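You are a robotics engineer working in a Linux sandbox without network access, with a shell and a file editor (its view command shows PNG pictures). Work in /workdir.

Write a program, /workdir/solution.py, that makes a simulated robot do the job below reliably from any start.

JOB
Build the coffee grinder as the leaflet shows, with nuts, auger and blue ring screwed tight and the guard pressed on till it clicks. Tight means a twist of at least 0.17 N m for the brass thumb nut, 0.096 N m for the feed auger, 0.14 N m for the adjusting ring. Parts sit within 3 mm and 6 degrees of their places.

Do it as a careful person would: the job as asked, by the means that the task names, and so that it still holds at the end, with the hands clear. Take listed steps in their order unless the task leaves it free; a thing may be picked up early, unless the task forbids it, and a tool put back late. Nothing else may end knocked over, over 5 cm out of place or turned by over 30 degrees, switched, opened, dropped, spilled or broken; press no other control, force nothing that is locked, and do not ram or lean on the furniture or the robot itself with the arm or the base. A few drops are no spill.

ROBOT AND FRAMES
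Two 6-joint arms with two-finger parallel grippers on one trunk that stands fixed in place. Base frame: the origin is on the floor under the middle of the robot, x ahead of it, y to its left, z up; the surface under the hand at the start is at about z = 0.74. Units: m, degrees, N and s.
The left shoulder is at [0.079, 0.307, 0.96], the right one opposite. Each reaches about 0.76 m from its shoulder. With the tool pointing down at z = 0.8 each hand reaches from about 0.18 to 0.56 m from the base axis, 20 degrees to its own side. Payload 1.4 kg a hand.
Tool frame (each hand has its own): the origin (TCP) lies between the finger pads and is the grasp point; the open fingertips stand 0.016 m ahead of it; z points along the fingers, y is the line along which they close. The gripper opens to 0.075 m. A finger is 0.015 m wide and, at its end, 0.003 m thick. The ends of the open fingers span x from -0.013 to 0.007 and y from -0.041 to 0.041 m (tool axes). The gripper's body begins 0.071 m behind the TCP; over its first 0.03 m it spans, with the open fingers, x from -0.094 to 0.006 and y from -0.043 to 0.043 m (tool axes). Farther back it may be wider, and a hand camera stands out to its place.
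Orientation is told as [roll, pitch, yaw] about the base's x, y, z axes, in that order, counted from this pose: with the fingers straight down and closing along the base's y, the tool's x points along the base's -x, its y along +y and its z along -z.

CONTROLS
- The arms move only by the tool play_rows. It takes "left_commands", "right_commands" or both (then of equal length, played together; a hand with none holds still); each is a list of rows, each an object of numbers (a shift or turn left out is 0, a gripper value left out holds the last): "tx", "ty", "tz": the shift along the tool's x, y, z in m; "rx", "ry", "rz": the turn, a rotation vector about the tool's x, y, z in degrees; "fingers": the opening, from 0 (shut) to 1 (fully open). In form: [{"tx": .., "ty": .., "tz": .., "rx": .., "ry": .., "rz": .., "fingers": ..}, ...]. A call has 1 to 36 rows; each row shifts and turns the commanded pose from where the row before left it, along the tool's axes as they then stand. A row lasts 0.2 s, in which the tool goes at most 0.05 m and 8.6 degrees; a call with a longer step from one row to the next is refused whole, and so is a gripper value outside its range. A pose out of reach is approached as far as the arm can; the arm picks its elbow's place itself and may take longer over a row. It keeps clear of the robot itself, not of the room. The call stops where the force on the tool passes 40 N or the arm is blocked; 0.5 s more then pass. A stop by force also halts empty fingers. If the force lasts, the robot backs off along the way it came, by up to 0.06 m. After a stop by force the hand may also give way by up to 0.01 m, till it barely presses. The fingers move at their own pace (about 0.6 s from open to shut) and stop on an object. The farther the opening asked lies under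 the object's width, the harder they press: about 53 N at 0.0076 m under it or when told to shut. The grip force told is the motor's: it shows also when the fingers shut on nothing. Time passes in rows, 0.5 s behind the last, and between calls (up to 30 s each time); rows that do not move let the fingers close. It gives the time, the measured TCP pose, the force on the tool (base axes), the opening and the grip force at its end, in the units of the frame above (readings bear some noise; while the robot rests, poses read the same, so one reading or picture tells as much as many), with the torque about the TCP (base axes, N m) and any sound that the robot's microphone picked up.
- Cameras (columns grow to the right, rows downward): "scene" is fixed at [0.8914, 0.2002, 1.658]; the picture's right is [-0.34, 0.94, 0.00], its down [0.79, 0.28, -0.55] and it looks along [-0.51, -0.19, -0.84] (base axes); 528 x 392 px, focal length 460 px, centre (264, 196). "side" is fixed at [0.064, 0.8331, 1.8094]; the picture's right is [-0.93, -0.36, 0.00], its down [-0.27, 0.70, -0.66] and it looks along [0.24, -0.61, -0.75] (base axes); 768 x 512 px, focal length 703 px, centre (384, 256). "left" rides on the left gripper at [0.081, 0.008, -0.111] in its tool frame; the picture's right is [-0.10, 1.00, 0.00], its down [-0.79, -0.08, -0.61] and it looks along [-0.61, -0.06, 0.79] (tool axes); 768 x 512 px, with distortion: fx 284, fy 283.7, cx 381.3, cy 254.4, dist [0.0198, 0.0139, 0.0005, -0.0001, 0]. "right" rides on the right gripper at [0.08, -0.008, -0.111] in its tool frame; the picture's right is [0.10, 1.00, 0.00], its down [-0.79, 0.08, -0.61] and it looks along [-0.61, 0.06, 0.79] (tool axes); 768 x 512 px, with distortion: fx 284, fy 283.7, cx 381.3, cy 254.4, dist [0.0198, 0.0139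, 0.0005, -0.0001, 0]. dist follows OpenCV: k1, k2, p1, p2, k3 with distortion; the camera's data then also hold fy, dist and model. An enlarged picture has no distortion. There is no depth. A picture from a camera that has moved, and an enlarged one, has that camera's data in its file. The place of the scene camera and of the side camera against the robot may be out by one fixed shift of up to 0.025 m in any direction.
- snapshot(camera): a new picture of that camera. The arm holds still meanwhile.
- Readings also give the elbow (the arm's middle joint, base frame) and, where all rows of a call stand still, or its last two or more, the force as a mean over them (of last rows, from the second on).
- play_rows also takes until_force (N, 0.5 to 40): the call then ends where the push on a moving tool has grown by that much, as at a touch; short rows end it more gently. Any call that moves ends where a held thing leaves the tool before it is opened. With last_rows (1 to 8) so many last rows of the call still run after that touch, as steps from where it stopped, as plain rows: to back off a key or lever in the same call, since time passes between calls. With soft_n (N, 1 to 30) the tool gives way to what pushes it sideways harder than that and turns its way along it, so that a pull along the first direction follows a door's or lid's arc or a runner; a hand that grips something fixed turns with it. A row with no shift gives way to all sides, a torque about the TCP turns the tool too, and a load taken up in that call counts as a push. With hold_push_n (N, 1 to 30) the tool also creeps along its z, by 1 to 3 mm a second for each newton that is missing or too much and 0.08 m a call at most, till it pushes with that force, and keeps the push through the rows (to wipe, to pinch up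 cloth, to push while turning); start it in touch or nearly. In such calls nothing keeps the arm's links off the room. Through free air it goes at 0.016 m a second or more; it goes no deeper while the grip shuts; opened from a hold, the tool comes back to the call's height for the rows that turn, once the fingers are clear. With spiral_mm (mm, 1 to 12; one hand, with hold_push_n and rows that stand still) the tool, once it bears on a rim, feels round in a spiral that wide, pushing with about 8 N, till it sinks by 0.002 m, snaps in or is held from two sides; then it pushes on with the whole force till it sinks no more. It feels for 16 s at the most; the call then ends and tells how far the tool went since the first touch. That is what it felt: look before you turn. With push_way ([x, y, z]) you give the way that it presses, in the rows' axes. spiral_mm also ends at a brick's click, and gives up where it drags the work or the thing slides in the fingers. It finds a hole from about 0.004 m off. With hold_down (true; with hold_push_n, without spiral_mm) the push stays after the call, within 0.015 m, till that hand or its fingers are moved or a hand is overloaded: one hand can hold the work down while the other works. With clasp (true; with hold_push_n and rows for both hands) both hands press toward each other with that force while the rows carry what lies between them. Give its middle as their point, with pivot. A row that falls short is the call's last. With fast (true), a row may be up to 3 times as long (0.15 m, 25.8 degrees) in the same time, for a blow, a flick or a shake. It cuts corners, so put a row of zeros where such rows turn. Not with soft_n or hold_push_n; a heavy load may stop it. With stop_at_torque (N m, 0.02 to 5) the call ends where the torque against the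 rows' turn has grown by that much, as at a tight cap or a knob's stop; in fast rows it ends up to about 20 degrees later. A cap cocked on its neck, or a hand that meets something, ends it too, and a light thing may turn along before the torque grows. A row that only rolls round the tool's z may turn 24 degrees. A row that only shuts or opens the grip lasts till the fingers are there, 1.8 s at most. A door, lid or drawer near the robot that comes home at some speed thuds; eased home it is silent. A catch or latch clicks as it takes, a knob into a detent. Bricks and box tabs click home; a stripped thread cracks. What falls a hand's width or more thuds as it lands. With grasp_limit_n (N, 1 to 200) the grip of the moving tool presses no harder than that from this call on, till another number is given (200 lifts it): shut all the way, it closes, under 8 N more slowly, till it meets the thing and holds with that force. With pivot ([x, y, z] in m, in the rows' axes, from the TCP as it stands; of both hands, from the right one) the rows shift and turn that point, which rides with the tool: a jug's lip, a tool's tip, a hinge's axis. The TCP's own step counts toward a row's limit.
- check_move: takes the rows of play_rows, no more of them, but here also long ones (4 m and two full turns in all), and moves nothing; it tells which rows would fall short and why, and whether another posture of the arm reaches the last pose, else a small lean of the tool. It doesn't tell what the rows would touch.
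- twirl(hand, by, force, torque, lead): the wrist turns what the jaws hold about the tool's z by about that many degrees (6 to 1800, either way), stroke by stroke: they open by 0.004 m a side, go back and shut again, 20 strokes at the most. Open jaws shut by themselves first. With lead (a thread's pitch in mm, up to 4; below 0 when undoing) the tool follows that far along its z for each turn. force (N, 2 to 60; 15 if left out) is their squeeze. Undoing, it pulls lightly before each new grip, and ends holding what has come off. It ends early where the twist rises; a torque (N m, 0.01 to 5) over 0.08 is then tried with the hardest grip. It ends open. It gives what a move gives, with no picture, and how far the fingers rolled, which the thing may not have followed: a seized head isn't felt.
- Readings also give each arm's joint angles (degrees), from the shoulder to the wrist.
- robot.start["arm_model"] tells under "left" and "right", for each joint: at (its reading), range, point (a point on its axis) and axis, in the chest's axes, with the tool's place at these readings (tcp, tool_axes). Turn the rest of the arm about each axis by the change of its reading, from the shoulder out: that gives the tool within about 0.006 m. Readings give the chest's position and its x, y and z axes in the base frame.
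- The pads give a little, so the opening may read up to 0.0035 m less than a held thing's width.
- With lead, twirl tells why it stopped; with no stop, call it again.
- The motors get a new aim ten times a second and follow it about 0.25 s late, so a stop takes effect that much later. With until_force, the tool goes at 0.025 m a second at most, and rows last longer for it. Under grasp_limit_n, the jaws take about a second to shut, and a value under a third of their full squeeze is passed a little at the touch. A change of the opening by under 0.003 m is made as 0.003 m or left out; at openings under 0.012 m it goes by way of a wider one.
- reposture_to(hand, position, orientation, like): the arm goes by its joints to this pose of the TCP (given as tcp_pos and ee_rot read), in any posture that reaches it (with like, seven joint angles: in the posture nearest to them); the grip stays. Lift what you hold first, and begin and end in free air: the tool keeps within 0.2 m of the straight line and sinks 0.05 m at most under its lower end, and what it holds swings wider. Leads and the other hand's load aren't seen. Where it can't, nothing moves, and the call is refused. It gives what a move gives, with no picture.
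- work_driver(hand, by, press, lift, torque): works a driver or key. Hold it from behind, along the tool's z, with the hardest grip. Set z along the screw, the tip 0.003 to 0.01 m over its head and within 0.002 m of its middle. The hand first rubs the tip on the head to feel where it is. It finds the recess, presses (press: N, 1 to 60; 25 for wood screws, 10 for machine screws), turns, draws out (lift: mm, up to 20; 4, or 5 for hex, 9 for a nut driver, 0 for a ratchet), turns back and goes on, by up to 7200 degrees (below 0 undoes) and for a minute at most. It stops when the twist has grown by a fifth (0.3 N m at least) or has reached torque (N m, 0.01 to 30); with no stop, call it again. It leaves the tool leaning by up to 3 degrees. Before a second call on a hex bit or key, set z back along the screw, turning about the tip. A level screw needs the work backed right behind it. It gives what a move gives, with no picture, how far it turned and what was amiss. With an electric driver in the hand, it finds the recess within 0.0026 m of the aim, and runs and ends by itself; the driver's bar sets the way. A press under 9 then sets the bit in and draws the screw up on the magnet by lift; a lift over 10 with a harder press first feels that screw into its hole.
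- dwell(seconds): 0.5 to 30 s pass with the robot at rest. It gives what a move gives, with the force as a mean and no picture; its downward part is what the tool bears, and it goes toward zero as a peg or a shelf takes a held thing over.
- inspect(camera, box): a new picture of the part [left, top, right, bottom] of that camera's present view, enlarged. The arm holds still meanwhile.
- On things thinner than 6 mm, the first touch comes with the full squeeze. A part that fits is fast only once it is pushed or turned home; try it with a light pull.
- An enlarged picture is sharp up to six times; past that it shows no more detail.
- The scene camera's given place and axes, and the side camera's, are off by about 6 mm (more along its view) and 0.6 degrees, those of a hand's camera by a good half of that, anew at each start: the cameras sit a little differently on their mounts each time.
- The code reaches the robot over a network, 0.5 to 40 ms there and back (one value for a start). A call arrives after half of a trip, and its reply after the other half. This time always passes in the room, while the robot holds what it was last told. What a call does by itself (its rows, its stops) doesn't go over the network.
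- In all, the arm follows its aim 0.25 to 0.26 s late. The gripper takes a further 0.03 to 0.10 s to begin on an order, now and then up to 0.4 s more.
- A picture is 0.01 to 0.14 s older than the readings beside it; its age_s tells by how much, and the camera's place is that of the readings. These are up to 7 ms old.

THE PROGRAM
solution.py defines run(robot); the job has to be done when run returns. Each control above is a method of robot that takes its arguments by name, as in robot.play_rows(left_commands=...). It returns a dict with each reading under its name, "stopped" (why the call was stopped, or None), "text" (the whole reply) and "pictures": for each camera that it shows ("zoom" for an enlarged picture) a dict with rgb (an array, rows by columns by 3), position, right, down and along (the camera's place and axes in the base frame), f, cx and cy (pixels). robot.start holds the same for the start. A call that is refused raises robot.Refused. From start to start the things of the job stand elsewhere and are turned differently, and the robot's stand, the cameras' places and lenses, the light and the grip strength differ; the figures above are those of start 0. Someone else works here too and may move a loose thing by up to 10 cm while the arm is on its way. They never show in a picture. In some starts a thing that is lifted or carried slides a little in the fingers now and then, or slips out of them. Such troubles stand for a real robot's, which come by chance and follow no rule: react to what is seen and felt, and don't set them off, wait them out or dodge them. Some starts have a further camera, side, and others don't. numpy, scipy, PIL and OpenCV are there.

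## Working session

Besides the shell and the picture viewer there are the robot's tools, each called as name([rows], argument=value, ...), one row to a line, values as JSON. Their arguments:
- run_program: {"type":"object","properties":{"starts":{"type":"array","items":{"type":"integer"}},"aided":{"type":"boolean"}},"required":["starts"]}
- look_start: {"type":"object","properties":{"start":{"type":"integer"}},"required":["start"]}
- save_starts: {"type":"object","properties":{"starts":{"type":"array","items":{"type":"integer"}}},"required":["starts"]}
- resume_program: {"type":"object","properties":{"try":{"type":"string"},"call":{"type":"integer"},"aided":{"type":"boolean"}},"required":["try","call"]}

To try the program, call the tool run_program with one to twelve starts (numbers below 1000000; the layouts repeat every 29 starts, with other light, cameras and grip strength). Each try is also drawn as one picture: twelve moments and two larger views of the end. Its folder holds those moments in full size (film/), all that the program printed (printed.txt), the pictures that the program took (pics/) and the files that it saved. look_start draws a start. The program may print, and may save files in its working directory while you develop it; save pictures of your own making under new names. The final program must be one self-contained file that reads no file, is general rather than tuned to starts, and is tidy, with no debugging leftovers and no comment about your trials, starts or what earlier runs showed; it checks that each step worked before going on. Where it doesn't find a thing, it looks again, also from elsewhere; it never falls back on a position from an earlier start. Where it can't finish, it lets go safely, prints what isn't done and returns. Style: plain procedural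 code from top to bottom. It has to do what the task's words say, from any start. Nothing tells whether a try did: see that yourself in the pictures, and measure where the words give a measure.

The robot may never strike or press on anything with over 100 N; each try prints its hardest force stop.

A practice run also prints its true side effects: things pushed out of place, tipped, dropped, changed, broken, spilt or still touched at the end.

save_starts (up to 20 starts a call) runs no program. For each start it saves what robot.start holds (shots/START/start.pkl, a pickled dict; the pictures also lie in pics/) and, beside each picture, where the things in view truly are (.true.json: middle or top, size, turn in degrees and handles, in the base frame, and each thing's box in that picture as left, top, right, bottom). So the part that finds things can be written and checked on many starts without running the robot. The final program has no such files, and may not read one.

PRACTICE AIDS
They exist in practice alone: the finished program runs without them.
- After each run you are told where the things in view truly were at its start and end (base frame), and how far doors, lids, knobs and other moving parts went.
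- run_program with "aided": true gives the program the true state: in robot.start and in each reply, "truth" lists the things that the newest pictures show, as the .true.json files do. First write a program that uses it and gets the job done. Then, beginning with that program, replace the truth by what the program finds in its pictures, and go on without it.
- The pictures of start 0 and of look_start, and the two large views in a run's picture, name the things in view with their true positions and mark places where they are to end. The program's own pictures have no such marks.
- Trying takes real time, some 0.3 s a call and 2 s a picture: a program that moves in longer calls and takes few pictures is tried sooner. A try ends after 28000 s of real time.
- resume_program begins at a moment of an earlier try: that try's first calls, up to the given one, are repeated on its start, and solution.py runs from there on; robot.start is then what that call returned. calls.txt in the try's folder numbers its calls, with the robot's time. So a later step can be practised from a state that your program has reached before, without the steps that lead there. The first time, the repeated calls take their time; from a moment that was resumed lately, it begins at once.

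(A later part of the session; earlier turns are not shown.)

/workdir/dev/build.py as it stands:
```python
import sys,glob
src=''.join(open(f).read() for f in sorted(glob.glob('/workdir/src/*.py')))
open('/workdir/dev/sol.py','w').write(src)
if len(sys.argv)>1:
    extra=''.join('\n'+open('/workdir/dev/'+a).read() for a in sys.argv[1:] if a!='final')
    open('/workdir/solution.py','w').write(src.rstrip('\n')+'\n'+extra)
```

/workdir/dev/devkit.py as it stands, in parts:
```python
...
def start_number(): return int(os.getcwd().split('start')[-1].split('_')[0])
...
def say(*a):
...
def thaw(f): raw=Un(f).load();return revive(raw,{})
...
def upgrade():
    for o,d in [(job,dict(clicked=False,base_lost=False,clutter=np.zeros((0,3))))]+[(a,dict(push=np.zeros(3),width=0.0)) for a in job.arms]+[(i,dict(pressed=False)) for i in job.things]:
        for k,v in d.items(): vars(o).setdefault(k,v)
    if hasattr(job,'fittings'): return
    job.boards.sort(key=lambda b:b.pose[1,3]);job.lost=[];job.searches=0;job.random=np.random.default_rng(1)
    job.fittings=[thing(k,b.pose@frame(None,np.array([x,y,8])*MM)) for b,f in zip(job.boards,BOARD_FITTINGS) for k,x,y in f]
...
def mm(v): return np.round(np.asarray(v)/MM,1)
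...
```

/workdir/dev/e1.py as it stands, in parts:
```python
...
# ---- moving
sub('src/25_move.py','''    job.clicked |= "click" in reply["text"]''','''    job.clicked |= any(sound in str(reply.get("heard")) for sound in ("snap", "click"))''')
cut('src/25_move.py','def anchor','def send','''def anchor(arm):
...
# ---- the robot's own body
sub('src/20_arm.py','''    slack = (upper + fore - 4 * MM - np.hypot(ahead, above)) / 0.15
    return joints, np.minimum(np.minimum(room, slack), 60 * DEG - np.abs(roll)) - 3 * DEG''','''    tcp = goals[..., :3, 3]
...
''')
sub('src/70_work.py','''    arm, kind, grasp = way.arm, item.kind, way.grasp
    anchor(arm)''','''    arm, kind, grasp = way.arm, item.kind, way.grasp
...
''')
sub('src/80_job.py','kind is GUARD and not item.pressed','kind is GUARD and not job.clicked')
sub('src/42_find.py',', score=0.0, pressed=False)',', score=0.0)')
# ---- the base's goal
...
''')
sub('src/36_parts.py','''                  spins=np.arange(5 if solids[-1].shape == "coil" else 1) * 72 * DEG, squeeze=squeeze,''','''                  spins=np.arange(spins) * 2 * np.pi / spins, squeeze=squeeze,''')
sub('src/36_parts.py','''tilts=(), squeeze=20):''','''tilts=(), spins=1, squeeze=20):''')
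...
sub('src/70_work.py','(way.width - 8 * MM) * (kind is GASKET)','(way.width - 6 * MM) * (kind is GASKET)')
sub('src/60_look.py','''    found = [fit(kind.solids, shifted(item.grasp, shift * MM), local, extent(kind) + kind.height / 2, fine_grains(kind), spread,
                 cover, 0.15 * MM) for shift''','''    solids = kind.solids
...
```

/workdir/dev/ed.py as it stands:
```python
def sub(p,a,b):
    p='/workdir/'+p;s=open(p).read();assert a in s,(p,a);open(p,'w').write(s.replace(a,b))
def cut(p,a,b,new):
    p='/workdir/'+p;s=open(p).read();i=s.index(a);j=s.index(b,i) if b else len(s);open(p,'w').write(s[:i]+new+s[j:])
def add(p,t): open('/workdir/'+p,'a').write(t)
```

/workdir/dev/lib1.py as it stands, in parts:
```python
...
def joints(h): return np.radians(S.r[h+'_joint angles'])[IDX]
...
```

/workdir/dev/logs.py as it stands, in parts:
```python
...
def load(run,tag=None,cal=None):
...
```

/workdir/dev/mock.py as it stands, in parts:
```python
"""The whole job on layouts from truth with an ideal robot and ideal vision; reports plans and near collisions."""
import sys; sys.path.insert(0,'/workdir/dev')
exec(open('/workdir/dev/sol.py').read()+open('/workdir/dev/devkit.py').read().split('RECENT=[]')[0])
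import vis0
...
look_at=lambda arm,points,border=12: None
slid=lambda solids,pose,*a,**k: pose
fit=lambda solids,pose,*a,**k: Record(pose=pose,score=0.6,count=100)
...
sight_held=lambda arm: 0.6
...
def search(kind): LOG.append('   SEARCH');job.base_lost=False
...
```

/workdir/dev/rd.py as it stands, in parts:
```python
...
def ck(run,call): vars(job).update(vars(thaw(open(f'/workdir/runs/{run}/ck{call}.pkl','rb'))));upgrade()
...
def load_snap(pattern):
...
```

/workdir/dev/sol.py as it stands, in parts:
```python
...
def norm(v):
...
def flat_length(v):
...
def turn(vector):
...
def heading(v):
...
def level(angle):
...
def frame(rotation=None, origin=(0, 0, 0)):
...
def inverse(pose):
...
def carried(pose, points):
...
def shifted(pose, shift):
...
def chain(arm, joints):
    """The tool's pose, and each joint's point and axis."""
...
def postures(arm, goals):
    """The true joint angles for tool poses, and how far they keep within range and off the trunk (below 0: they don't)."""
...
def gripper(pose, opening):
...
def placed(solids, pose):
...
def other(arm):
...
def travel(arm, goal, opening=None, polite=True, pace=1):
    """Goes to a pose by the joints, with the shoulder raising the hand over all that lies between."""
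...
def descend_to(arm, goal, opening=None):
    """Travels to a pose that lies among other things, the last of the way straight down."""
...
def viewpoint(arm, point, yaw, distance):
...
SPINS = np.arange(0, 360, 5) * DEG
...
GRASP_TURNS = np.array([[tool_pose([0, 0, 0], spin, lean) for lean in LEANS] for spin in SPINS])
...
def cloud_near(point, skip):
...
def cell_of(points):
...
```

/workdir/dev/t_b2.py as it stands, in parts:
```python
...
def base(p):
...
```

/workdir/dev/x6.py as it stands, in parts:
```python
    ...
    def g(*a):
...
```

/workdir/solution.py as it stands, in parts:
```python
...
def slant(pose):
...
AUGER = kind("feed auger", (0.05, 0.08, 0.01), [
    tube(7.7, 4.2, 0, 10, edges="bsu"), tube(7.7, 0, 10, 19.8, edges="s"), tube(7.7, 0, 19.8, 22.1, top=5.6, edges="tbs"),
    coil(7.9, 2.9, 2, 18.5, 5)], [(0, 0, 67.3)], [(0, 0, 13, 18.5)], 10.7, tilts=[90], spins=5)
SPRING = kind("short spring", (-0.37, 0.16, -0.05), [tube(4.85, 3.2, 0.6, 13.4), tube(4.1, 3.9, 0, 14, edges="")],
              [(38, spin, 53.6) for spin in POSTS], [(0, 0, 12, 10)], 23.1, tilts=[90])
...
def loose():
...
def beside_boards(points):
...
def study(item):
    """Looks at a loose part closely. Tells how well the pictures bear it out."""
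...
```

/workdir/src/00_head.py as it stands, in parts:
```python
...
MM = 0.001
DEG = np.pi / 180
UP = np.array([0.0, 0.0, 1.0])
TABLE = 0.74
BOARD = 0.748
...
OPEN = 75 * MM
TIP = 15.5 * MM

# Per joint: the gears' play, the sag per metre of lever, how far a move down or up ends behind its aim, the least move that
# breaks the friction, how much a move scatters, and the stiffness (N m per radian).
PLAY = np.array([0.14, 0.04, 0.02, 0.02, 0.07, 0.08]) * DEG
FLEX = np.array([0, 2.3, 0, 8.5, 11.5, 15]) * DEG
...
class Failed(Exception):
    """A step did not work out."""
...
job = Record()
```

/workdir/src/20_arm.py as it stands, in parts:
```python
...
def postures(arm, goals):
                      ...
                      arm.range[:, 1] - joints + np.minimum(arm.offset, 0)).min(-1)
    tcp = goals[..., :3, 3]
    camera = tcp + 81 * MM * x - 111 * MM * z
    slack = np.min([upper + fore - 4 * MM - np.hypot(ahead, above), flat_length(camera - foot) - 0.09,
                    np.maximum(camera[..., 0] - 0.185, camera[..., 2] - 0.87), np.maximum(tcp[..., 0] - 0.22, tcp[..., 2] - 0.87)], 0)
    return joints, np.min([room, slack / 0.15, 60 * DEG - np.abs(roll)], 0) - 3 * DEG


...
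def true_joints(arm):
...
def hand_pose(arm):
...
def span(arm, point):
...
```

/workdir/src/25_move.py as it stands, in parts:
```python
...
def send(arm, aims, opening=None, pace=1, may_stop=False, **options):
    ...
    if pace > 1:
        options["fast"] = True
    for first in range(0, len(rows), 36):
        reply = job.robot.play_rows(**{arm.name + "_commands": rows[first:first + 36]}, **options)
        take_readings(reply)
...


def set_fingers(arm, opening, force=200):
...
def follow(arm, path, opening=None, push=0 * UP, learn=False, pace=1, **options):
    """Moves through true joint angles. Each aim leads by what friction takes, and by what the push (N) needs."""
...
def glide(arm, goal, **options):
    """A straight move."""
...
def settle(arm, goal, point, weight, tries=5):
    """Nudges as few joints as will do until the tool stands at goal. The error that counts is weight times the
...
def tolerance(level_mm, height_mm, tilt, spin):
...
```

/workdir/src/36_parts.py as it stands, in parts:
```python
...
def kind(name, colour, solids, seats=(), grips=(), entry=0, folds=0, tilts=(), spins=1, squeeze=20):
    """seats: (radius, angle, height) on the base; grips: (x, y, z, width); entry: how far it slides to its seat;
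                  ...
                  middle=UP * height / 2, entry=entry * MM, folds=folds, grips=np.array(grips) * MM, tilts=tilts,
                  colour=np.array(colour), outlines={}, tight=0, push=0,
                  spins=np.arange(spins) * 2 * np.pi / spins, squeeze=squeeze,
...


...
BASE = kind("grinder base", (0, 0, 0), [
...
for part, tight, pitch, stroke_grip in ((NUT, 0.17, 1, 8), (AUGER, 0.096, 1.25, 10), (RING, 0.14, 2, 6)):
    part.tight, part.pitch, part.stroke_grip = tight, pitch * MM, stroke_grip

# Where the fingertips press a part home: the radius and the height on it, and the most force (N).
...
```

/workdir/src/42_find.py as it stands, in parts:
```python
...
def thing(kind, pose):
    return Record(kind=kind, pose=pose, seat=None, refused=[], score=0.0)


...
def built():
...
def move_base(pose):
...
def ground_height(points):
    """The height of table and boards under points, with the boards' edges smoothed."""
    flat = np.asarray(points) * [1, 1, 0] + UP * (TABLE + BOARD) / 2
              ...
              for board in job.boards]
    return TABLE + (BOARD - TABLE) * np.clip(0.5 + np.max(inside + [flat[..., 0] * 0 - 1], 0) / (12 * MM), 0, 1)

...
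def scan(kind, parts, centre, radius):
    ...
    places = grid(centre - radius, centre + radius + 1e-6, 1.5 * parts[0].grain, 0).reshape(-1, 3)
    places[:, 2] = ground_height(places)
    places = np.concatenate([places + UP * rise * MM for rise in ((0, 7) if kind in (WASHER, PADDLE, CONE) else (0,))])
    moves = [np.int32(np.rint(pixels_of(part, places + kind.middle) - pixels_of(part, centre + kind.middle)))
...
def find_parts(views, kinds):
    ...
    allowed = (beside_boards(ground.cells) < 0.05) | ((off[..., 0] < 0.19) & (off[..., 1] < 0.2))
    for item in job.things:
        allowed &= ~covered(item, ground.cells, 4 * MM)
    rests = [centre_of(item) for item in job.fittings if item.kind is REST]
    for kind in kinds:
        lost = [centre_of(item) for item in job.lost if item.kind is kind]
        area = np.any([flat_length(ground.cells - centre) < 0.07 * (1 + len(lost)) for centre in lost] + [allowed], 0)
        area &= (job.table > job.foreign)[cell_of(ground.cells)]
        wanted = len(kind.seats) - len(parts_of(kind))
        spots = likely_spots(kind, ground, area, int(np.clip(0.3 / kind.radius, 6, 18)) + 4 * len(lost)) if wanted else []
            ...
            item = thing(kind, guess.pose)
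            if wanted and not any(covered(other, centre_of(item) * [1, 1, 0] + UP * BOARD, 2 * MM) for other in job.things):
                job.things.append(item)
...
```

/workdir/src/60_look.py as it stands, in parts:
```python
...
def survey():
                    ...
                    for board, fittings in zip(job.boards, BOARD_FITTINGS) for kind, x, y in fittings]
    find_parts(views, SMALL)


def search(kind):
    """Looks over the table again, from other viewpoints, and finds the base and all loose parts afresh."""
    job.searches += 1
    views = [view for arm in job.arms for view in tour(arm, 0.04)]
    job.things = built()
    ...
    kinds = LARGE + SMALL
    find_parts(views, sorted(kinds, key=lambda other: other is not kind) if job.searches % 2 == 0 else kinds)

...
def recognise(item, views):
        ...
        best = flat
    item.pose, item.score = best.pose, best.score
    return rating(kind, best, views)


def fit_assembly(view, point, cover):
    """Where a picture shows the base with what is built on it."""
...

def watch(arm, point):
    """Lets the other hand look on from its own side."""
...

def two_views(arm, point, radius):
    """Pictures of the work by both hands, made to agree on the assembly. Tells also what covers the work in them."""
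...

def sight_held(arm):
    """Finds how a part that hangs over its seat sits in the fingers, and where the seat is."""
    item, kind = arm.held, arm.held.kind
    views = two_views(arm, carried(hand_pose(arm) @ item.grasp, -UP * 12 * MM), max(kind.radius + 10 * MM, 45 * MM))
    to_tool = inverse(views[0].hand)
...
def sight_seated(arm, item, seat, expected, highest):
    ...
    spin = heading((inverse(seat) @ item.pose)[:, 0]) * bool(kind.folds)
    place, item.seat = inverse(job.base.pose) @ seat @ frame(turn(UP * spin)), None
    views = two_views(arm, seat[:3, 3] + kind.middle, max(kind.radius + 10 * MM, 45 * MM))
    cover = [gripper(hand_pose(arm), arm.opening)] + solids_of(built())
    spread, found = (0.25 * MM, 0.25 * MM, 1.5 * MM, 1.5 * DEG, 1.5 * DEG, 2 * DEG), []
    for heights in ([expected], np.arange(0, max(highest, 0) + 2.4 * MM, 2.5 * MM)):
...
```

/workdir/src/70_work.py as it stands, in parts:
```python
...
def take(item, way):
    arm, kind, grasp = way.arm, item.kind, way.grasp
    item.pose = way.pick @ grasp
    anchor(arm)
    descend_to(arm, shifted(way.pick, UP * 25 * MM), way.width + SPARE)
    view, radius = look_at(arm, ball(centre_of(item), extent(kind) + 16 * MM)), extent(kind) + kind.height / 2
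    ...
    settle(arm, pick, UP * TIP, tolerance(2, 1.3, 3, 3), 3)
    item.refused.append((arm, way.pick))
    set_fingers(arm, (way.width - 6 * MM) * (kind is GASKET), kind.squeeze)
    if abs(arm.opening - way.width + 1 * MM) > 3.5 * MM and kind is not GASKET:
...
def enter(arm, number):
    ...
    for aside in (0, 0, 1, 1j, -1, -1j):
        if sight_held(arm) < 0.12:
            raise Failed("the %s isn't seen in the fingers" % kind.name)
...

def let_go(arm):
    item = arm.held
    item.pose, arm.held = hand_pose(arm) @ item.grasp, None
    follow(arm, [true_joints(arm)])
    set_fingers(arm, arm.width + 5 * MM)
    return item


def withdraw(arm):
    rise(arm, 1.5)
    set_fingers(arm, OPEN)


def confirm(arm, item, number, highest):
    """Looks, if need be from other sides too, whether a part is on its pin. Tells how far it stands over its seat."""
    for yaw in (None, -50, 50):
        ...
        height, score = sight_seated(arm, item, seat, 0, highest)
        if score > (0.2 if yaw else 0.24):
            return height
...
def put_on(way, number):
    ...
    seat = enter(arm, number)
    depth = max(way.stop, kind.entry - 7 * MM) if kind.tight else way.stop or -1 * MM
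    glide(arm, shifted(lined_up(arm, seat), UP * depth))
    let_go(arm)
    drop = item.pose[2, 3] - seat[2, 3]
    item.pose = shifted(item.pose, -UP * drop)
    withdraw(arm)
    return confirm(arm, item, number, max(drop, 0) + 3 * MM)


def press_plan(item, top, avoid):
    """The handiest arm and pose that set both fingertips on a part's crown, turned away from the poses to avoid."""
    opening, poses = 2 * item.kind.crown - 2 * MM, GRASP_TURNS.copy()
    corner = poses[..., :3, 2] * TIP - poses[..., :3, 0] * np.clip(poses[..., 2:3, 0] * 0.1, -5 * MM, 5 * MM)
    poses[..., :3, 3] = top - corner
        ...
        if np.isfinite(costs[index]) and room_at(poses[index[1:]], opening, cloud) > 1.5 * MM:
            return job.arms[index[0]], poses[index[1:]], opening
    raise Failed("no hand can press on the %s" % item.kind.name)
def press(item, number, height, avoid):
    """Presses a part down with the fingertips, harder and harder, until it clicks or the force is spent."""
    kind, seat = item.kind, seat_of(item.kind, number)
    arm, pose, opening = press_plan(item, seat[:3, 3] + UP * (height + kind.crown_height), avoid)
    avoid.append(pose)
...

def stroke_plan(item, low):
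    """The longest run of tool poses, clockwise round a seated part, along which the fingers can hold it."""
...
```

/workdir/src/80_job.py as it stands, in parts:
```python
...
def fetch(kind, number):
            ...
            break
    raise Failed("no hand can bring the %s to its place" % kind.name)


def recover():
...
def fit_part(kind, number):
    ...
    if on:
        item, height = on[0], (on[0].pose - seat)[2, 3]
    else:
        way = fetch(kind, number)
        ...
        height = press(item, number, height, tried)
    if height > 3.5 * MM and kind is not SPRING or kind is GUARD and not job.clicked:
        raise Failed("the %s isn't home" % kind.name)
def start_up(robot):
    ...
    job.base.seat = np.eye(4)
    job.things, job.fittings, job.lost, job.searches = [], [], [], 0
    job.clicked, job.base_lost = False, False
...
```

```bash
cd /workdir; cat > /tmp/e.py <<'E'
import sys;sys.path.insert(0,'/workdir/dev')
from ed import *
# rest after fast rows
sub('src/25_move.py','''        options["fast"] = True
''','''        options["fast"] = True
        rows += [{"tx": 0.0}] * 2
''')
# keep-out
cut('src/20_arm.py','    tcp = goals[..., :3, 3]\n','    return joints, np.min([room','''    slack = upper + fore - 4 * MM - np.hypot(ahead, above)
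    for *local, radius in HAND_BALLS:
        point = goals[..., :3, :3] @ local + goals[..., :3, 3]
        off_shoulders = np.hypot(point[..., 0] - foot[0], np.abs(point[..., 1]) - abs(foot[1])) - 0.055
        slack = np.min([slack, off_shoulders - radius, np.maximum(point[..., 0] - 0.15, point[..., 2] - 0.835) - radius], 0)
''')
sub('src/00_head.py','TIP = 15.5 * MM\n','''TIP = 15.5 * MM

# Balls round the hand that have to keep off the robot's stand: x, y, z in the tool's axes, and the radius.
HAND_BALLS = np.array([(0, 0, -10, 60), (81, 0, -111, 35), (-70, 0, -80, 58), (-44, 0, -150, 60)]) * MM
''')
# the plate is ground too
sub('src/42_find.py','''    """The height of table and boards under points, with the boards' edges smoothed."""''','''    """The height of the table, the boards or the base's plate under points, with the boards' edges smoothed."""''')
sub('src/42_find.py','''    return TABLE + (BOARD - TABLE) * np.clip(0.5 + np.max(inside + [flat[..., 0] * 0 - 1], 0) / (12 * MM), 0, 1)''','''    on_plate = np.all(np.abs(carried(inverse(job.base.pose), flat)[..., :2]) < BASE.solids[0].half[:2], -1)
    on_board = np.clip(0.5 + np.max(inside + [flat[..., 0] * 0 - 1], 0) / (12 * MM), 0, 1)
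    return TABLE + np.maximum((BOARD - TABLE) * on_board, 12 * MM * on_plate)''')
sub('src/42_find.py','''    places[:, 2] = ground_height(places)
''','''    places[:, 2] = TABLE if kind.name == BASE.name else ground_height(places)
''')
sub('src/42_find.py','''    for item in job.things:
        allowed &= ~covered(item, ground.cells, 4 * MM)
    rests''','''    possible = (job.table > job.foreign)[cell_of(ground.cells)]
    for item in job.things:
        allowed &= ~covered(item, ground.cells, 4 * MM)
        possible &= ~covered(item, ground.cells, 1 * MM)
    rests''')
sub('src/42_find.py','''+ [allowed], 0)
        area &= (job.table > job.foreign)[cell_of(ground.cells)]
''','''+ [allowed], 0) & possible
''')
sub('src/42_find.py','''            if wanted and not any(covered(other, centre_of(item) * [1, 1, 0] + UP * BOARD, 2 * MM) for other in job.things):''','''            under = np.array([*centre_of(item)[:2], max(ground_height(centre_of(item)) + 1 * MM, BOARD)])
            if wanted and not any(covered(other, under, 2 * MM) for other in job.things):''')
sub('src/42_find.py','refused=[], score=0.0)','refused=[], score=0.0, rating=0.0)')
# looking
sub('src/60_look.py','''    find_parts(views, SMALL)
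''','''    find_parts(views, SMALL)
    job.tours += 1
    if job.tours < 3 and np.median([item.rating for item in job.things]) < 0.35:
        raise Failed("the parts aren't seen clearly")
''')
sub('src/60_look.py','''    job.searches += 1
''','''    job.tours += 1
    if job.tours > 16:
        raise Failed("the %s isn't found" % kind.name)
''')
sub('src/60_look.py','if job.searches % 2 == 0 else kinds','if job.tours % 2 else kinds')
sub('src/80_job.py','job.lost, job.searches =','job.lost, job.tours =')
sub('src/60_look.py','''    item.pose, item.score = best.pose, best.score
    return rating(kind, best, views)''','''    item.pose, item.score = shifted(best.pose, UP * max(TABLE - carried(best.pose, kind.hull)[:, 2].min(), 0)), best.score
    return rating(kind, best, views)''')
cut('src/60_look.py','def fit_assembly(','def watch(','''def fit_assembly(view, point, cover, skip):
    """Where a picture shows the base with what is built on it."""
    solids = [solid for item in built() if item is not skip for solid in placed(item.kind.solids, item.seat)]
    start = frame(turn(UP * heading(job.base.pose[:, 0])), [*job.base.pose[:2, 3], TABLE])
    spread = (4 * MM, 4 * MM, 1 * MM, 0.3 * DEG, 0.3 * DEG, 2 * DEG)
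    near = fit(solids, start, [view], 0.16, (1.2, 0.6), spread, cover, slack=0.01 * MM)
    if near.score > 0.56:
        return near
    start = slid(solids, start, view, point, 0.12, 14 * MM, cover)
    sight = point - view.pose[:3, 3]
    start = shifted(start, sight * (TABLE - start[2, 3]) / sight[2] * (sight[2] < -0.6 * norm(sight)))
    far = fit(solids, start, [view], 0.16, (1.2, 0.6), spread, cover, slack=0.01 * MM)
    return far if far.score > near.score else near


''')
cut('src/60_look.py','def two_views(','def sight_held(','''def two_views(arm, point, item):
    """Pictures of a part at the assembly by both hands, made to agree on what else is built."""
    hand = hand_pose(arm)
    cover = [gripper(hand, arm.opening)] + (placed(item.kind.solids, hand @ item.grasp) if arm.held else [])
    views = [look_at(eye, ball(point, max(item.kind.radius + 10 * MM, 55 * MM))) for eye in (arm, other(arm))]
    for view in views:
        found = fit_assembly(view, point, cover, item)
        view.score = found.score
        if view.arm is arm and found.score > 0.33:
            move_base(found.pose)
        elif found.score > 0.3:
            change = job.base.pose @ inverse(found.pose)
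            view.pose, view.hand = change @ view.pose, change @ view.hand
    if max(view.score for view in views) < 0.33:
        job.base_lost = True
        raise Failed("the base isn't where it was")
    return views


''')
sub('src/60_look.py','''-UP * 12 * MM), max(kind.radius + 10 * MM, 45 * MM))''','''-UP * 12 * MM), item)''')
sub('src/60_look.py','''    place, item.seat = inverse(job.base.pose) @ seat @ frame(turn(UP * spin)), None
    views = two_views(arm, seat[:3, 3] + kind.middle, max(kind.radius + 10 * MM, 45 * MM))
    cover = [gripper(hand_pose(arm), arm.opening)] + solids_of(built())
''','''    place = inverse(job.base.pose) @ seat @ frame(turn(UP * spin))
    views = two_views(arm, seat[:3, 3] + kind.middle, item)
    cover = [gripper(hand_pose(arm), arm.opening)] + solids_of(each for each in built() if each is not item)
''')
# parts
sub('src/36_parts.py','outlines={}, tight=0, push=0,','outlines={}, tight=0, push=0, release=-1 * MM,')
sub('src/36_parts.py','''    part.tight, part.pitch, part.stroke_grip = tight, pitch * MM, stroke_grip
''','''    part.tight, part.pitch, part.stroke_grip, part.release = tight, pitch * MM, stroke_grip, part.entry - 7 * MM

# The fingers squeeze the gasket narrower than its ring, so they have to open above that.
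GASKET.release = 4 * MM
''')
# work
sub('src/70_work.py','''    item.pose = way.pick @ grasp
''','''    item.pose = way.pick @ grasp
    item.refused.append((arm, way.pick))
''')
sub('src/70_work.py','''    item.refused.append((arm, way.pick))
    set_fingers(arm, (way''','''    set_fingers(arm, (way''')
sub('src/70_work.py','if sight_held(arm) < 0.12:','if sight_held(arm) < (0.42 if kind is GASKET else 0.15):')
cut('src/70_work.py','def let_go(','def withdraw(','''def let_go(arm):
    """Opens the fingers; where they meet something in opening, then a little higher."""
    item = arm.held
    item.pose, arm.held = hand_pose(arm) @ item.grasp, None
    follow(arm, [true_joints(arm)])
    for _ in range(3):
        set_fingers(arm, arm.width + 5 * MM)
        if arm.opening > arm.width:
            break
        set_fingers(arm, arm.opening - 3.5 * MM)
        glide(arm, shifted(hand_pose(arm), UP * 2.5 * MM))
    return item


''')
sub('src/70_work.py','if score > (0.2 if yaw else 0.24):','if score > (0.28 if item.kind is CONE else 0.38):')
sub('src/70_work.py','''    depth = max(way.stop, kind.entry - 7 * MM) if kind.tight else way.stop or -1 * MM
    glide(arm, shifted(lined_up(arm, seat), UP * depth))
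''','''    glide(arm, shifted(lined_up(arm, seat), UP * max(way.stop or -1 * MM, kind.release)))
''')
sub('src/70_work.py','''    item.pose = shifted(item.pose, -UP * drop)
''','''    item.pose = shifted(item.pose, -UP * drop)
    item.seat = inverse(job.base.pose) @ item.pose
''')
sub('src/70_work.py','''def press_plan(item, top, avoid):
    """The handiest arm and pose that set both fingertips on a part's crown, turned away from the poses to avoid."""
    opening, poses = 2 * item.kind.crown - 2 * MM, GRASP_TURNS.copy()
''','''def press_plan(item, top, opening, avoid):
    """The handiest arm and pose that set both fingertips on a part's top, turned away from the poses to avoid."""
    poses = GRASP_TURNS.copy()
''')
sub('src/70_work.py','return job.arms[index[0]], poses[index[1:]], opening','return job.arms[index[0]], poses[index[1:]]')
sub('src/70_work.py','''    kind, seat = item.kind, seat_of(item.kind, number)
    arm, pose, opening = press_plan(item, seat[:3, 3] + UP * (height + kind.crown_height), avoid)''','''    kind, seat, opening = item.kind, seat_of(item.kind, number), 2 * item.kind.crown - 2 * MM
    arm, pose = press_plan(item, seat[:3, 3] + UP * (height + kind.crown_height), opening, avoid)''')
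sub('src/70_work.py','''def stroke_plan(''','''def nudge(item):
    """Draws a part that the fingers can't get round into the open, with the fingertips on its top."""
    points, centre = carried(item.pose, item.kind.hull), centre_of(item)
    cloud, room = cloud_near(centre, item), item.kind.radius + 20 * MM
    away = max((level(angle) * 24 * MM for angle in SPINS), key=lambda way: min(flat_length(cloud - centre - way).min(), room)
               - 0.3 * min(span(arm, centre + way) for arm in job.arms))
    arm, pose = press_plan(item, points[np.argmax(points[:, 2] - 0.1 * flat_length(points - centre))], 0, [])
    descend_to(arm, shifted(pose, UP * 12 * MM), 0)
    glide(arm, shifted(pose, UP * 3 * MM), learn=True)
    settle(arm, shifted(pose, UP * 3 * MM), UP * TIP, tolerance(1.5, 2, 4, 10), 3)
    for goal in (pose, shifted(pose, away)):
        glide(arm, goal, push=-UP * 3)
    withdraw(arm)
    item.pose = shifted(item.pose, away * 0.7)


def stroke_plan(''')
# job
sub('src/80_job.py','''        else:
            break
    raise Failed("no hand can bring''','''        elif item.score < 0.45:
            job.lost.append(thing(kind, item.pose))
            search(kind)
        elif stagings % 2:
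            nudge(item)
    raise Failed("no hand can bring''')
sub('src/80_job.py','''        item, height = on[0], (on[0].pose - seat)[2, 3]
''','''        item, arm = on[0], min(job.arms, key=lambda arm: span(arm, seat[:3, 3]))
        travel(arm, viewpoint(arm, seat[:3, 3] + kind.middle, 0, 0.07), OPEN)
        watch(arm, seat[:3, 3])
        height = confirm(arm, item, number, kind.entry)
''')
sub('src/80_job.py','if height > 3.5 * MM and kind','if abs(height) > 3.5 * MM and kind')
sub('dev/devkit.py','job.lost=[];job.searches=0','job.lost=[];job.tours=1')
sub('dev/devkit.py','dict(clicked=False,base_lost=False,','dict(tours=1,clicked=False,base_lost=False,')
sub('dev/devkit.py','dict(pressed=False)','dict(rating=0.5)')
E
python3 /tmp/e.py; python3 dev/build.py devkit.py x6.py; cat dev/mock.py | head -60
```

```text
"""The whole job on layouts from truth with an ideal robot and ideal vision; reports plans and near collisions."""
import sys; sys.path.insert(0,'/workdir/dev')
exec(open('/workdir/dev/sol.py').read()+open('/workdir/dev/devkit.py').read().split('RECENT=[]')[0])
import vis0
truth=lambda s: vis0.truth(s%29)
BOARDS=pickle.load(open('/workdir/dev/cache/boards.pkl','rb'))
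LOG=[];STAT=Record(rows=0,calls=0)
def true_pose(t):
    k=KINDS[t['name']];R=turn(UP*t['yaw']*DEG);p=np.array(t['centre'])-UP*t['size'][2]/2
    if k is CHAMBER: p+=R@[0,.0045,0]
    if k is CARRIER: p-=R@[0,.0095,0]
    return frame(R,p)
def survey():
    s=job.layout;rng=np.random.default_rng(s);job.boards=[thing(TRAY,b) for b in BOARDS[s%29]];job.things=[job.base]
    job.cells=grid((0.14,-0.62),(0.84,0.72),4*MM,BOARD)
    job.table=np.uint8(carried(inverse(job.boards[1].pose),job.cells)[...,0]>-0.21)
    job.fittings=[thing(k,b.pose@frame(None,np.array([x,y,8])*MM)) for b,f in zip(job.boards,BOARD_FITTINGS) for k,x,y in f]
    for t in truth(s):
        k=KINDS[t['name']];P=true_pose(t)
        if k is BASE: job.base.pose=P;continue
        if t['tilt']>2:
            tilt=t['tilt']*DEG;R=turn(UP*t['yaw']*DEG)@turn([0,tilt,0])
            c=np.array(t['centre']);g=unit(np.array([beside_boards(c+d)-beside_boards(c-d) for d in np.eye(3)*0.002])*[1,1,0])
            if t['tilt']>85: c+=g*(k.height/2+rng.uniform(1,5)*MM-beside_boards(c));g=turn(UP*rng.uniform(-20,20)*DEG)@g
            R=turn(unit(cross(UP,g))*tilt);P=frame(R,c-R@k.middle)
            if t['tilt']<85:
                for e in np.arange(-30,30)*MM:
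                    Q=shifted(P,g*(e-beside_boards(c)));pts=carried(Q,k.hull)
                    if (pts[beside_boards(pts)<0,2]>BOARD-1.5*MM).all(): P=Q;break
        else:
            c=P[:3,3];g=unit(np.array([beside_boards(c+d)-beside_boards(c-d) for d in np.eye(3)*0.002])*[1,1,0])
            if P[2,3]>BOARD-2*MM: P=shifted(P,-g*max(beside_boards(c)+2*MM,0))
            else: P=shifted(P,g*max(k.radius-beside_boards(c),0))
        job.things.append(thing(k,P))
    for _ in range(999):
        p=carried(job.boards[0].pose,[*rng.uniform(-.11,.11,2),.008])
        if all(flat_length(centre_of(i)-p)>i.kind.radius+0.04 for i in job.things): break
    job.things.append(thing(GUARD,frame(None,p)))
    if len(parts_of(SPRING))<3: job.things.append(thing(SPRING,job.boards[0].pose@frame(None,[-.08,-.04,.008])))
    job.clutter=np.zeros((0,3));job.foreign=job.table*0>0
    for a in job.arms: park(a)
def anchor(arm): pass
def caller(): return '<'.join(f.name for f in traceback.extract_stack()[-3:-8:-1] if f.name not in ('follow','persist','run','<module>','main'))
def send(arm,aims,opening=None,pace=1,**o):
    STAT.rows+=len(aims);STAT.calls+=1;who=caller();worst=(1,)
    if opening is not None: arm.opening=max(opening,job.width if opening==0 else 0)
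    ff=jacobian(carried(hand_pose(arm),UP*TIP),*chain(arm,true_joints(arm))[1:])[:3].T@arm.push/STIFFNESS
    for aim in aims:
        aim=aim-ff
        j=np.clip(arm.joints,aim-arm.lag[1],aim+arm.lag[0]);arm.play=np.clip(arm.play+j-arm.joints,-PLAY,PLAY);arm.joints=j
        if os.environ.get('NOCHECK') or not any(w in who for w in ('travel','rise','take','withdraw')) : continue
        h=hand_pose(arm);solids=[gripper(h,arm.opening)]+(placed(arm.held.kind.solids,h@arm.held.grasp) if arm.held else [])
        for it in things():
            if flat_length(centre_of(it)-h[:3,3])<0.22+it.kind.radius and not (it is job.target and 'travel' not in who):
                worst=min(worst,(clearance(solids,carried(it.pose,it.kind.hull[::3])).min(),it.kind.name))
        worst=min(worst,(arms_apart(arm,true_joints(arm),true_joints(other(arm)))-0.06,'other arm'))
        pts=carried(h,gripper_corners(arm.opening));worst=min(worst,((pts[:,2]-ground_height(pts)).min()+1*MM,'ground'))
    if worst[0]<(0 if 'travel' not in who else 3*MM): LOG.append('   NEAR %.1f %s %s'%(worst[0]/MM,worst[1],who))
    arm.aim=aims[-1].copy();job.clicked='press' in who
    return 'screw' in who and 'stop_at_torque' in o
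```

```bash
cd /workdir; cat > /tmp/t.py <<'E'
import sys,pickle,glob;sys.path.insert(0,'/workdir/dev')
from rd import *
for f in sorted(glob.glob('/workdir/runs/02[58]_start*/moves.pkl')):
    run=f.split('/')[3];cks=sorted(int(g.split('ck')[-1][:-4]) for g in glob.glob(f'/workdir/runs/{run}/ck*.pkl'))
    if not cks: continue
    ck(run,cks[-1]);M=pickle.load(open(f,'rb'));out=[]
    for a in job.arms:
        J=np.array([m[4] for m in M if m[1]==a.name]);P=np.array([chain(a,j+a.offset)[0] for j in J]);room=postures(a,P)[1]
        k=room.argmin();out.append('%s j1 %.0f..%.0f bad %d worst %.0f at %s'%(a.name[0],J[:,0].min()/DEG,J[:,0].max()/DEG,(room<-3*DEG).sum(),room[k]/DEG,np.int32(P[k,:3,3]/MM)))
    print(run,*out)
print(job.arms[0].range/DEG)
E
python3 /tmp/t.py
```

```text
025_start58 r j1 -31..52 bad 0 worst -2 at [365  96 860] l j1 -35..56 bad 0 worst 1 at [372  21 834]
025_start60 r j1 -29..44 bad 1 worst -3 at [520 -13 857] l j1 -27..46 bad 0 worst 1 at [598 219 888]
025_start61 r j1 -29..54 bad 0 worst 6 at [ 345 -163  783] l j1 -27..55 bad 0 worst 1 at [461  68 800]
025_start64 r j1 -27..58 bad 0 worst -0 at [451  56 884] l j1 -32..47 bad 0 worst -1 at [457  55 846]
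025_start65 r j1 -29..49 bad 0 worst -1 at [393  81 877] l j1 -30..47 bad 0 worst -2 at [412  15 845]
025_start67 r j1 -30..54 bad 3 worst -4 at [558  18 862] l j1 -35..63 bad 0 worst -2 at [429  30 800]
025_start71 r j1 -27..61 bad 0 worst 3 at [298  21 840] l j1 -28..54 bad 0 worst 5 at [276  21 816]
025_start74 r j1 -28..61 bad 0 worst -0 at [590 -78 800] l j1 -36..53 bad 0 worst -3 at [390 174 798]
025_start79 r j1 -27..42 bad 0 worst 7 at [ 515 -125  931] l j1 -28..46 bad 1 worst -3 at [511  43 861]
025_start82 r j1 -28..54 bad 3 worst -4 at [ 288 -332  769] l j1 -29..53 bad 0 worst -1 at [295 266 803]
028_start100 r j1 -27..47 bad 0 worst 7 at [ 510 -136  932] l j1 -28..54 bad 0 worst -2 at [423 232 859]
028_start101 r j1 -29..53 bad 0 worst 1 at [611 -52 819] l j1 -50..58 bad 0 worst -2 at [402 122 834]
028_start106 r j1 -28..56 bad 0 worst 1 at [ 566 -124  860] l j1 -38..54 bad 0 worst 1 at [475  89 798]
028_start108 r j1 -31..48 bad 0 worst 2 at [443 -45 930] l j1 -40..44 bad 1 worst -3 at [511  50 855]
028_start109 r j1 -28..52 bad 0 worst 0 at [ 672 -111  800] l j1 -27..46 bad 0 worst -3 at [501  53 875]
028_start112 r j1 -28..55 bad 0 worst 3 at [445 -27 927] l j1 -29..62 bad 0 worst 1 at [430  74 797]
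028_start88 r j1 -31..44 bad 0 worst -0 at [507 -92 930] l j1 -40..49 bad 0 worst -0 at [600 266 841]
028_start90 r j1 -46..54 bad 0 worst -0 at [ 652 -381  799] l j1 -29..53 bad 0 worst 0 at [416  21 838]
028_start91 r j1 -33..54 bad 0 worst 2 at [ 571 -170  857] l j1 -28..53 bad 0 worst -1 at [409  56 841]
028_start95 r j1 -28..47 bad 0 worst 4 at [262 -94 814] l j1 -32..60 bad 1 worst -3 at [518  45 860]
028_start97 r j1 -29..48 bad 0 worst -2 at [455  -2 874] l j1 -30..42 bad 0 worst -3 at [524  12 880]
028_start99 r j1 -32..51 bad 0 worst -2 at [508 -46 872] l j1 -29..46 bad 5 worst -4 at [486 -44 880]
[[-148.  173.]
 [ -88.  118.]
 [   2.  175.]
 [ -88.   88.]
 [   2.  178.]
 [-118.  118.]]
```

```bash
cd /workdir; python3 - <<'E'
import sys;sys.path.insert(0,'/workdir/dev')
from ed import *
sub('src/20_arm.py','np.min([room, slack / 0.15, 60 * DEG - np.abs(roll)], 0)','np.min([room, slack / 0.15, 60 * DEG - np.abs(roll), 72 * DEG - joints[..., 0]], 0)')
E
python3 dev/build.py devkit.py x6.py; sed -n 60,120p dev/mock.py; cat > dev/t_fa.py <<'E'
import sys;sys.path.insert(0,'/workdir/dev')
from rd import *
for run,c in [('112',215),('112',238),('108',553),('91',1018),('100',392),('97',1114),('108',499),('108',520),('99',553)]:
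    F=sorted(glob.glob(f'/workdir/runs/028_start{run}/ov/*.pkl'),key=lambda f:int(f.split('/')[-1].split('_')[0]))
    k=[int(f.split('/')[-1].split('_')[0]) for f in F].index(c)
    prev=thaw(open(F[k-1],'rb')).base.pose
    S=load_snap(f'028_start{run}/ov/%03d_'%c);v=S.views[0];old=job.base.pose.copy();move_base(prev)
    f=fit_assembly(v,centre_of(S.item),[gripper(v.hand,v.opening)],S.item)
    print(run,c,'old %.2f'%v.score,mm((old-prev)[:3,3]),'new %.2f'%f.score,mm((f.pose-prev)[:3,3]))
E
python3 dev/t_fa.py
```

```text
    return 'screw' in who and 'stop_at_torque' in o
look_at=lambda arm,points,border=12: None
slid=lambda solids,pose,*a,**k: pose
fit=lambda solids,pose,*a,**k: Record(pose=pose,score=0.6,count=100)
recognise=lambda item,views: 0.6
def study_base():
    views_round(job.base.pose[:3,3]+UP*0.03,0.13,0.16)
    if job.base_lost: job.base.pose=frame(turn(UP*job.random.uniform(-150,-30)*DEG),job.base.pose[:3,3])
    job.base_lost=False
sight_held=lambda arm: 0.6
has_entered=lambda arm,n: True
tighten=lambda *a: True
def sight_seated(arm,item,seat,expected,highest):
    spin=heading((inverse(seat)@item.pose)[:,0])*bool(item.kind.folds);item.pose=seat@frame(turn(UP*spin));item.seat=inverse(job.base.pose)@item.pose
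    return 0.0,0.6
def search(kind): LOG.append('   SEARCH');job.base_lost=False
def _take(item,way):
    job.width,job.target=way.width,item;who=caller()
    LOG.append('%s %s t%d %s'%('stage' if 'stage' in who else 'take ',item.kind.name[-8:],slant(item.pose)/DEG,describe(way)))
wrap_log('take',lambda *a:0,_take)
wrap_log('stroke_plan',lambda o,b,item,low: LOG.append('screw %s %s run %d lean %d'%(item.kind.name[-8:],o.arm.name[0],len(o.poses)*5,180-slant(o.poses[0])/DEG)))
wrap_log('press_plan',lambda o,b,item,*a: LOG.append('press %s %s lean %d'%(item.kind.name[-8:],o[0].name[0],180-slant(o[1])/DEG)))
wrap_log('base_goal',lambda o,b: LOG.append('base %s goal %s'%(mm(job.base.pose[:2,3]),None if o[0] is None else (mm(o[0][:2]),mm(beside_boards(o[0]))))))
class R:
    class Refused(Exception): pass
def main(s):
    R.start=pickle.load(open(f'/workdir/shots/{s%29}/start.pkl','rb'));job.layout=s;job.target=None;LOG.clear();STAT.rows=STAT.calls=0;t=time.process_time()
    globals()['print']=lambda *a,**k: LOG.append(' '.join(map(str,a)))
    f=fit_part
    def g(*a):
        try: return f(*a)
        except Failed as e: LOG.append('   @'+'<'.join(x.name for x in traceback.extract_tb(e.__traceback__)[::-1] if x.name!='g'));raise
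    globals()['fit_part']=g
    run(R)
    globals()['fit_part']=f
    del globals()['print']
    open(f'/tmp/mock{s}.txt','w').write('\n'.join(LOG)+'\n')
    costs=[(float(l.split(' c')[-1].split()[0]),l) for l in LOG if l.startswith('take ')]
    print(s,LOG[0],'stagings',sum(l.startswith('stage') for l in LOG),'rows',STAT.rows,'cpu %.0f'%(time.process_time()-t),LOG[-1])
    for l in sorted(set(LOG[:-1])):
        if l.startswith(('   ','Try','Not')): print(l)
    for c,l in costs:
        if c>8: print('    ',l)
    sys.stdout.flush()
if __name__=='__main__':
    for s in map(int,sys.argv[1:]): main(s)
112 215 old 0.29 [-2.8 -5.3  0.4] new 0.51 [-0.2  0.7  0.2]
112 238 old 0.26 [ 1.4 -4.6  0.2] new 0.35 [1.  1.2 0.5]
108 553 old 0.41 [ 0.4  0.3 -0. ] new 0.41 [ 0.4  0.3 -0. ]
91 1018 old 0.36 [0.7 1.4 0.3] new 0.51 [-0.2 -0.1  0.3]
100 392 old 0.36 [0.1 0.5 1.1] new 0.59 [-0.2  0.   0.3]
97 1114 old 0.38 [ 1.4 -2.8  1.1] new 0.39 [ 1.4 -2.8  1.1]
108 499 old 0.38 [2.  4.3 1.3] new 0.51 [ 0.6  1.9 -0.1]
108 520 old 0.40 [-0.1  0.1  0.2] new 0.40 [-0.1  0.1  0.2]
99 553 old 0.41 [ 1.2 -0.6  1.4] new 0.58 [ 1.1 -0.2  0.2]
```

```bash
cd /workdir/dev; (NOCHECK=1 timeout 560 python3 mock.py 0 1 3 4 6 8 13 14 > /tmp/m1.txt 2>&1 &) ; NOCHECK=1 timeout 560 python3 mock.py 16 19 21 22 28 2 5 > /tmp/m2.txt 2>&1; sleep 15; cat /tmp/m1.txt /tmp/m2.txt | cut -c1-170
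```

```text
0 base [524.   5.] goal (array([388.,   4.]), np.float64(135.7)) stagings 2 rows 1985 cpu 21 The grinder is built.
1 base [568.  41.] goal (array([436.,  52.]), np.float64(136.4)) stagings 4 rows 2184 cpu 35 The grinder is built.
3 base [510.  -4.] goal (array([392.,  12.]), np.float64(137.3)) stagings 3 rows 2190 cpu 51 The grinder is built.
4 base [500.  62.] goal (array([396.,  48.]), np.float64(137.0)) stagings 4 rows 2206 cpu 33 The grinder is built.
6 base [637.  57.] goal (array([436.,  56.]), np.float64(133.7)) stagings 5 rows 2217 cpu 32 The grinder is built.
     take  der base t0 l c8.8 [l39 r0 y-2]->[l39 r0 y8] stop 0 w8 g[35.  0. 51.]
16 base [528. 102.] goal (array([388., 112.]), np.float64(135.4)) stagings 1 rows 1933 cpu 21 The grinder is built.
     take  one burr t27 l c8.3 [l14 r-18 y27]->[l34 r0 y2] stop 0 w34 g[ 3. -0. 18.]
19 base [499. 118.] goal (array([388., 100.]), np.float64(136.5)) stagings 5 rows 2369 cpu 23 The grinder is built.
21 base [546.  41.] goal (array([436.,  52.]), np.float64(135.6)) stagings 5 rows 2228 cpu 34 The grinder is built.
22 base [578.  44.] goal (array([464.,  60.]), np.float64(137.3)) stagings 9 rows 2486 cpu 49 The grinder is built.
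28 base [494. 110.] goal (array([388., 112.]), np.float64(128.2)) stagings 3 rows 2133 cpu 18 The grinder is built.
2 base [605. -14.] goal (array([436.,   0.]), np.float64(140.6)) stagings 4 rows 2242 cpu 36 The grinder is built.
5 base [483.   6.] goal (array([388.,  16.]), np.float64(131.5)) stagings 0 rows 1857 cpu 15 The grinder is built.
```

```bash
cd /workdir; cat /tmp/m1.txt | tail -5 | cut -c1-170; pgrep -fa mock.py; cat > dev/x9.py <<'E'
_bb=bring_base
def bring_base():
    _bb()
    if start_number() in (100,144) and not hasattr(job,'nudged'):
        job.nudged=True
        for item in [i for i in loose() if i.kind in (SPRING,AUGER) and slant(i.pose)>45*DEG][:1]:
            study(item);say('NUDGE',item.kind.name,mm(beside_boards(centre_of(item))));nudge(item);study(item);say('NUDGED',mm(beside_boards(centre_of(item))))
E
python3 dev/build.py devkit.py x9.py x6.py; python3 -c "import ast;ast.parse(open('solution.py').read())"; tail -5 solution.py
```

```text
3 base [510.  -4.] goal (array([392.,  12.]), np.float64(137.3)) stagings 3 rows 2190 cpu 51 The grinder is built.
4 base [500.  62.] goal (array([396.,  48.]), np.float64(137.0)) stagings 4 rows 2206 cpu 33 The grinder is built.
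6 base [637.  57.] goal (array([436.,  56.]), np.float64(133.7)) stagings 5 rows 2217 cpu 32 The grinder is built.
     take  der base t0 l c8.8 [l39 r0 y-2]->[l39 r0 y8] stop 0 w8 g[35.  0. 51.]
8 base [452.  56.] goal None stagings 5 rows 2138 cpu 41 The grinder is built.
10116 timeout 560 python3 mock.py 0 1 3 4 6 8 13 14
    global LIMIT,MOST
    LIMIT,MOST=7000,3
    try: _run(robot)
    except Timeout: say('GAVE UP',STRIKES)
    finally: say('cpu %.0f rss %d'%(time.process_time(),resource.getrusage(0).ru_maxrss/1024));finish()
```

```bash
sleep 45; cat /tmp/m1.txt | tail -4 | cut -c1-170; pgrep -fa mock.py
```

```text
4 base [500.  62.] goal (array([396.,  48.]), np.float64(137.0)) stagings 4 rows 2206 cpu 33 The grinder is built.
6 base [637.  57.] goal (array([436.,  56.]), np.float64(133.7)) stagings 5 rows 2217 cpu 32 The grinder is built.
     take  der base t0 l c8.8 [l39 r0 y-2]->[l39 r0 y8] stop 0 w8 g[35.  0. 51.]
8 base [452.  56.] goal None stagings 5 rows 2138 cpu 41 The grinder is built.
10116 timeout 560 python3 mock.py 0 1 3 4 6 8 13 14
```

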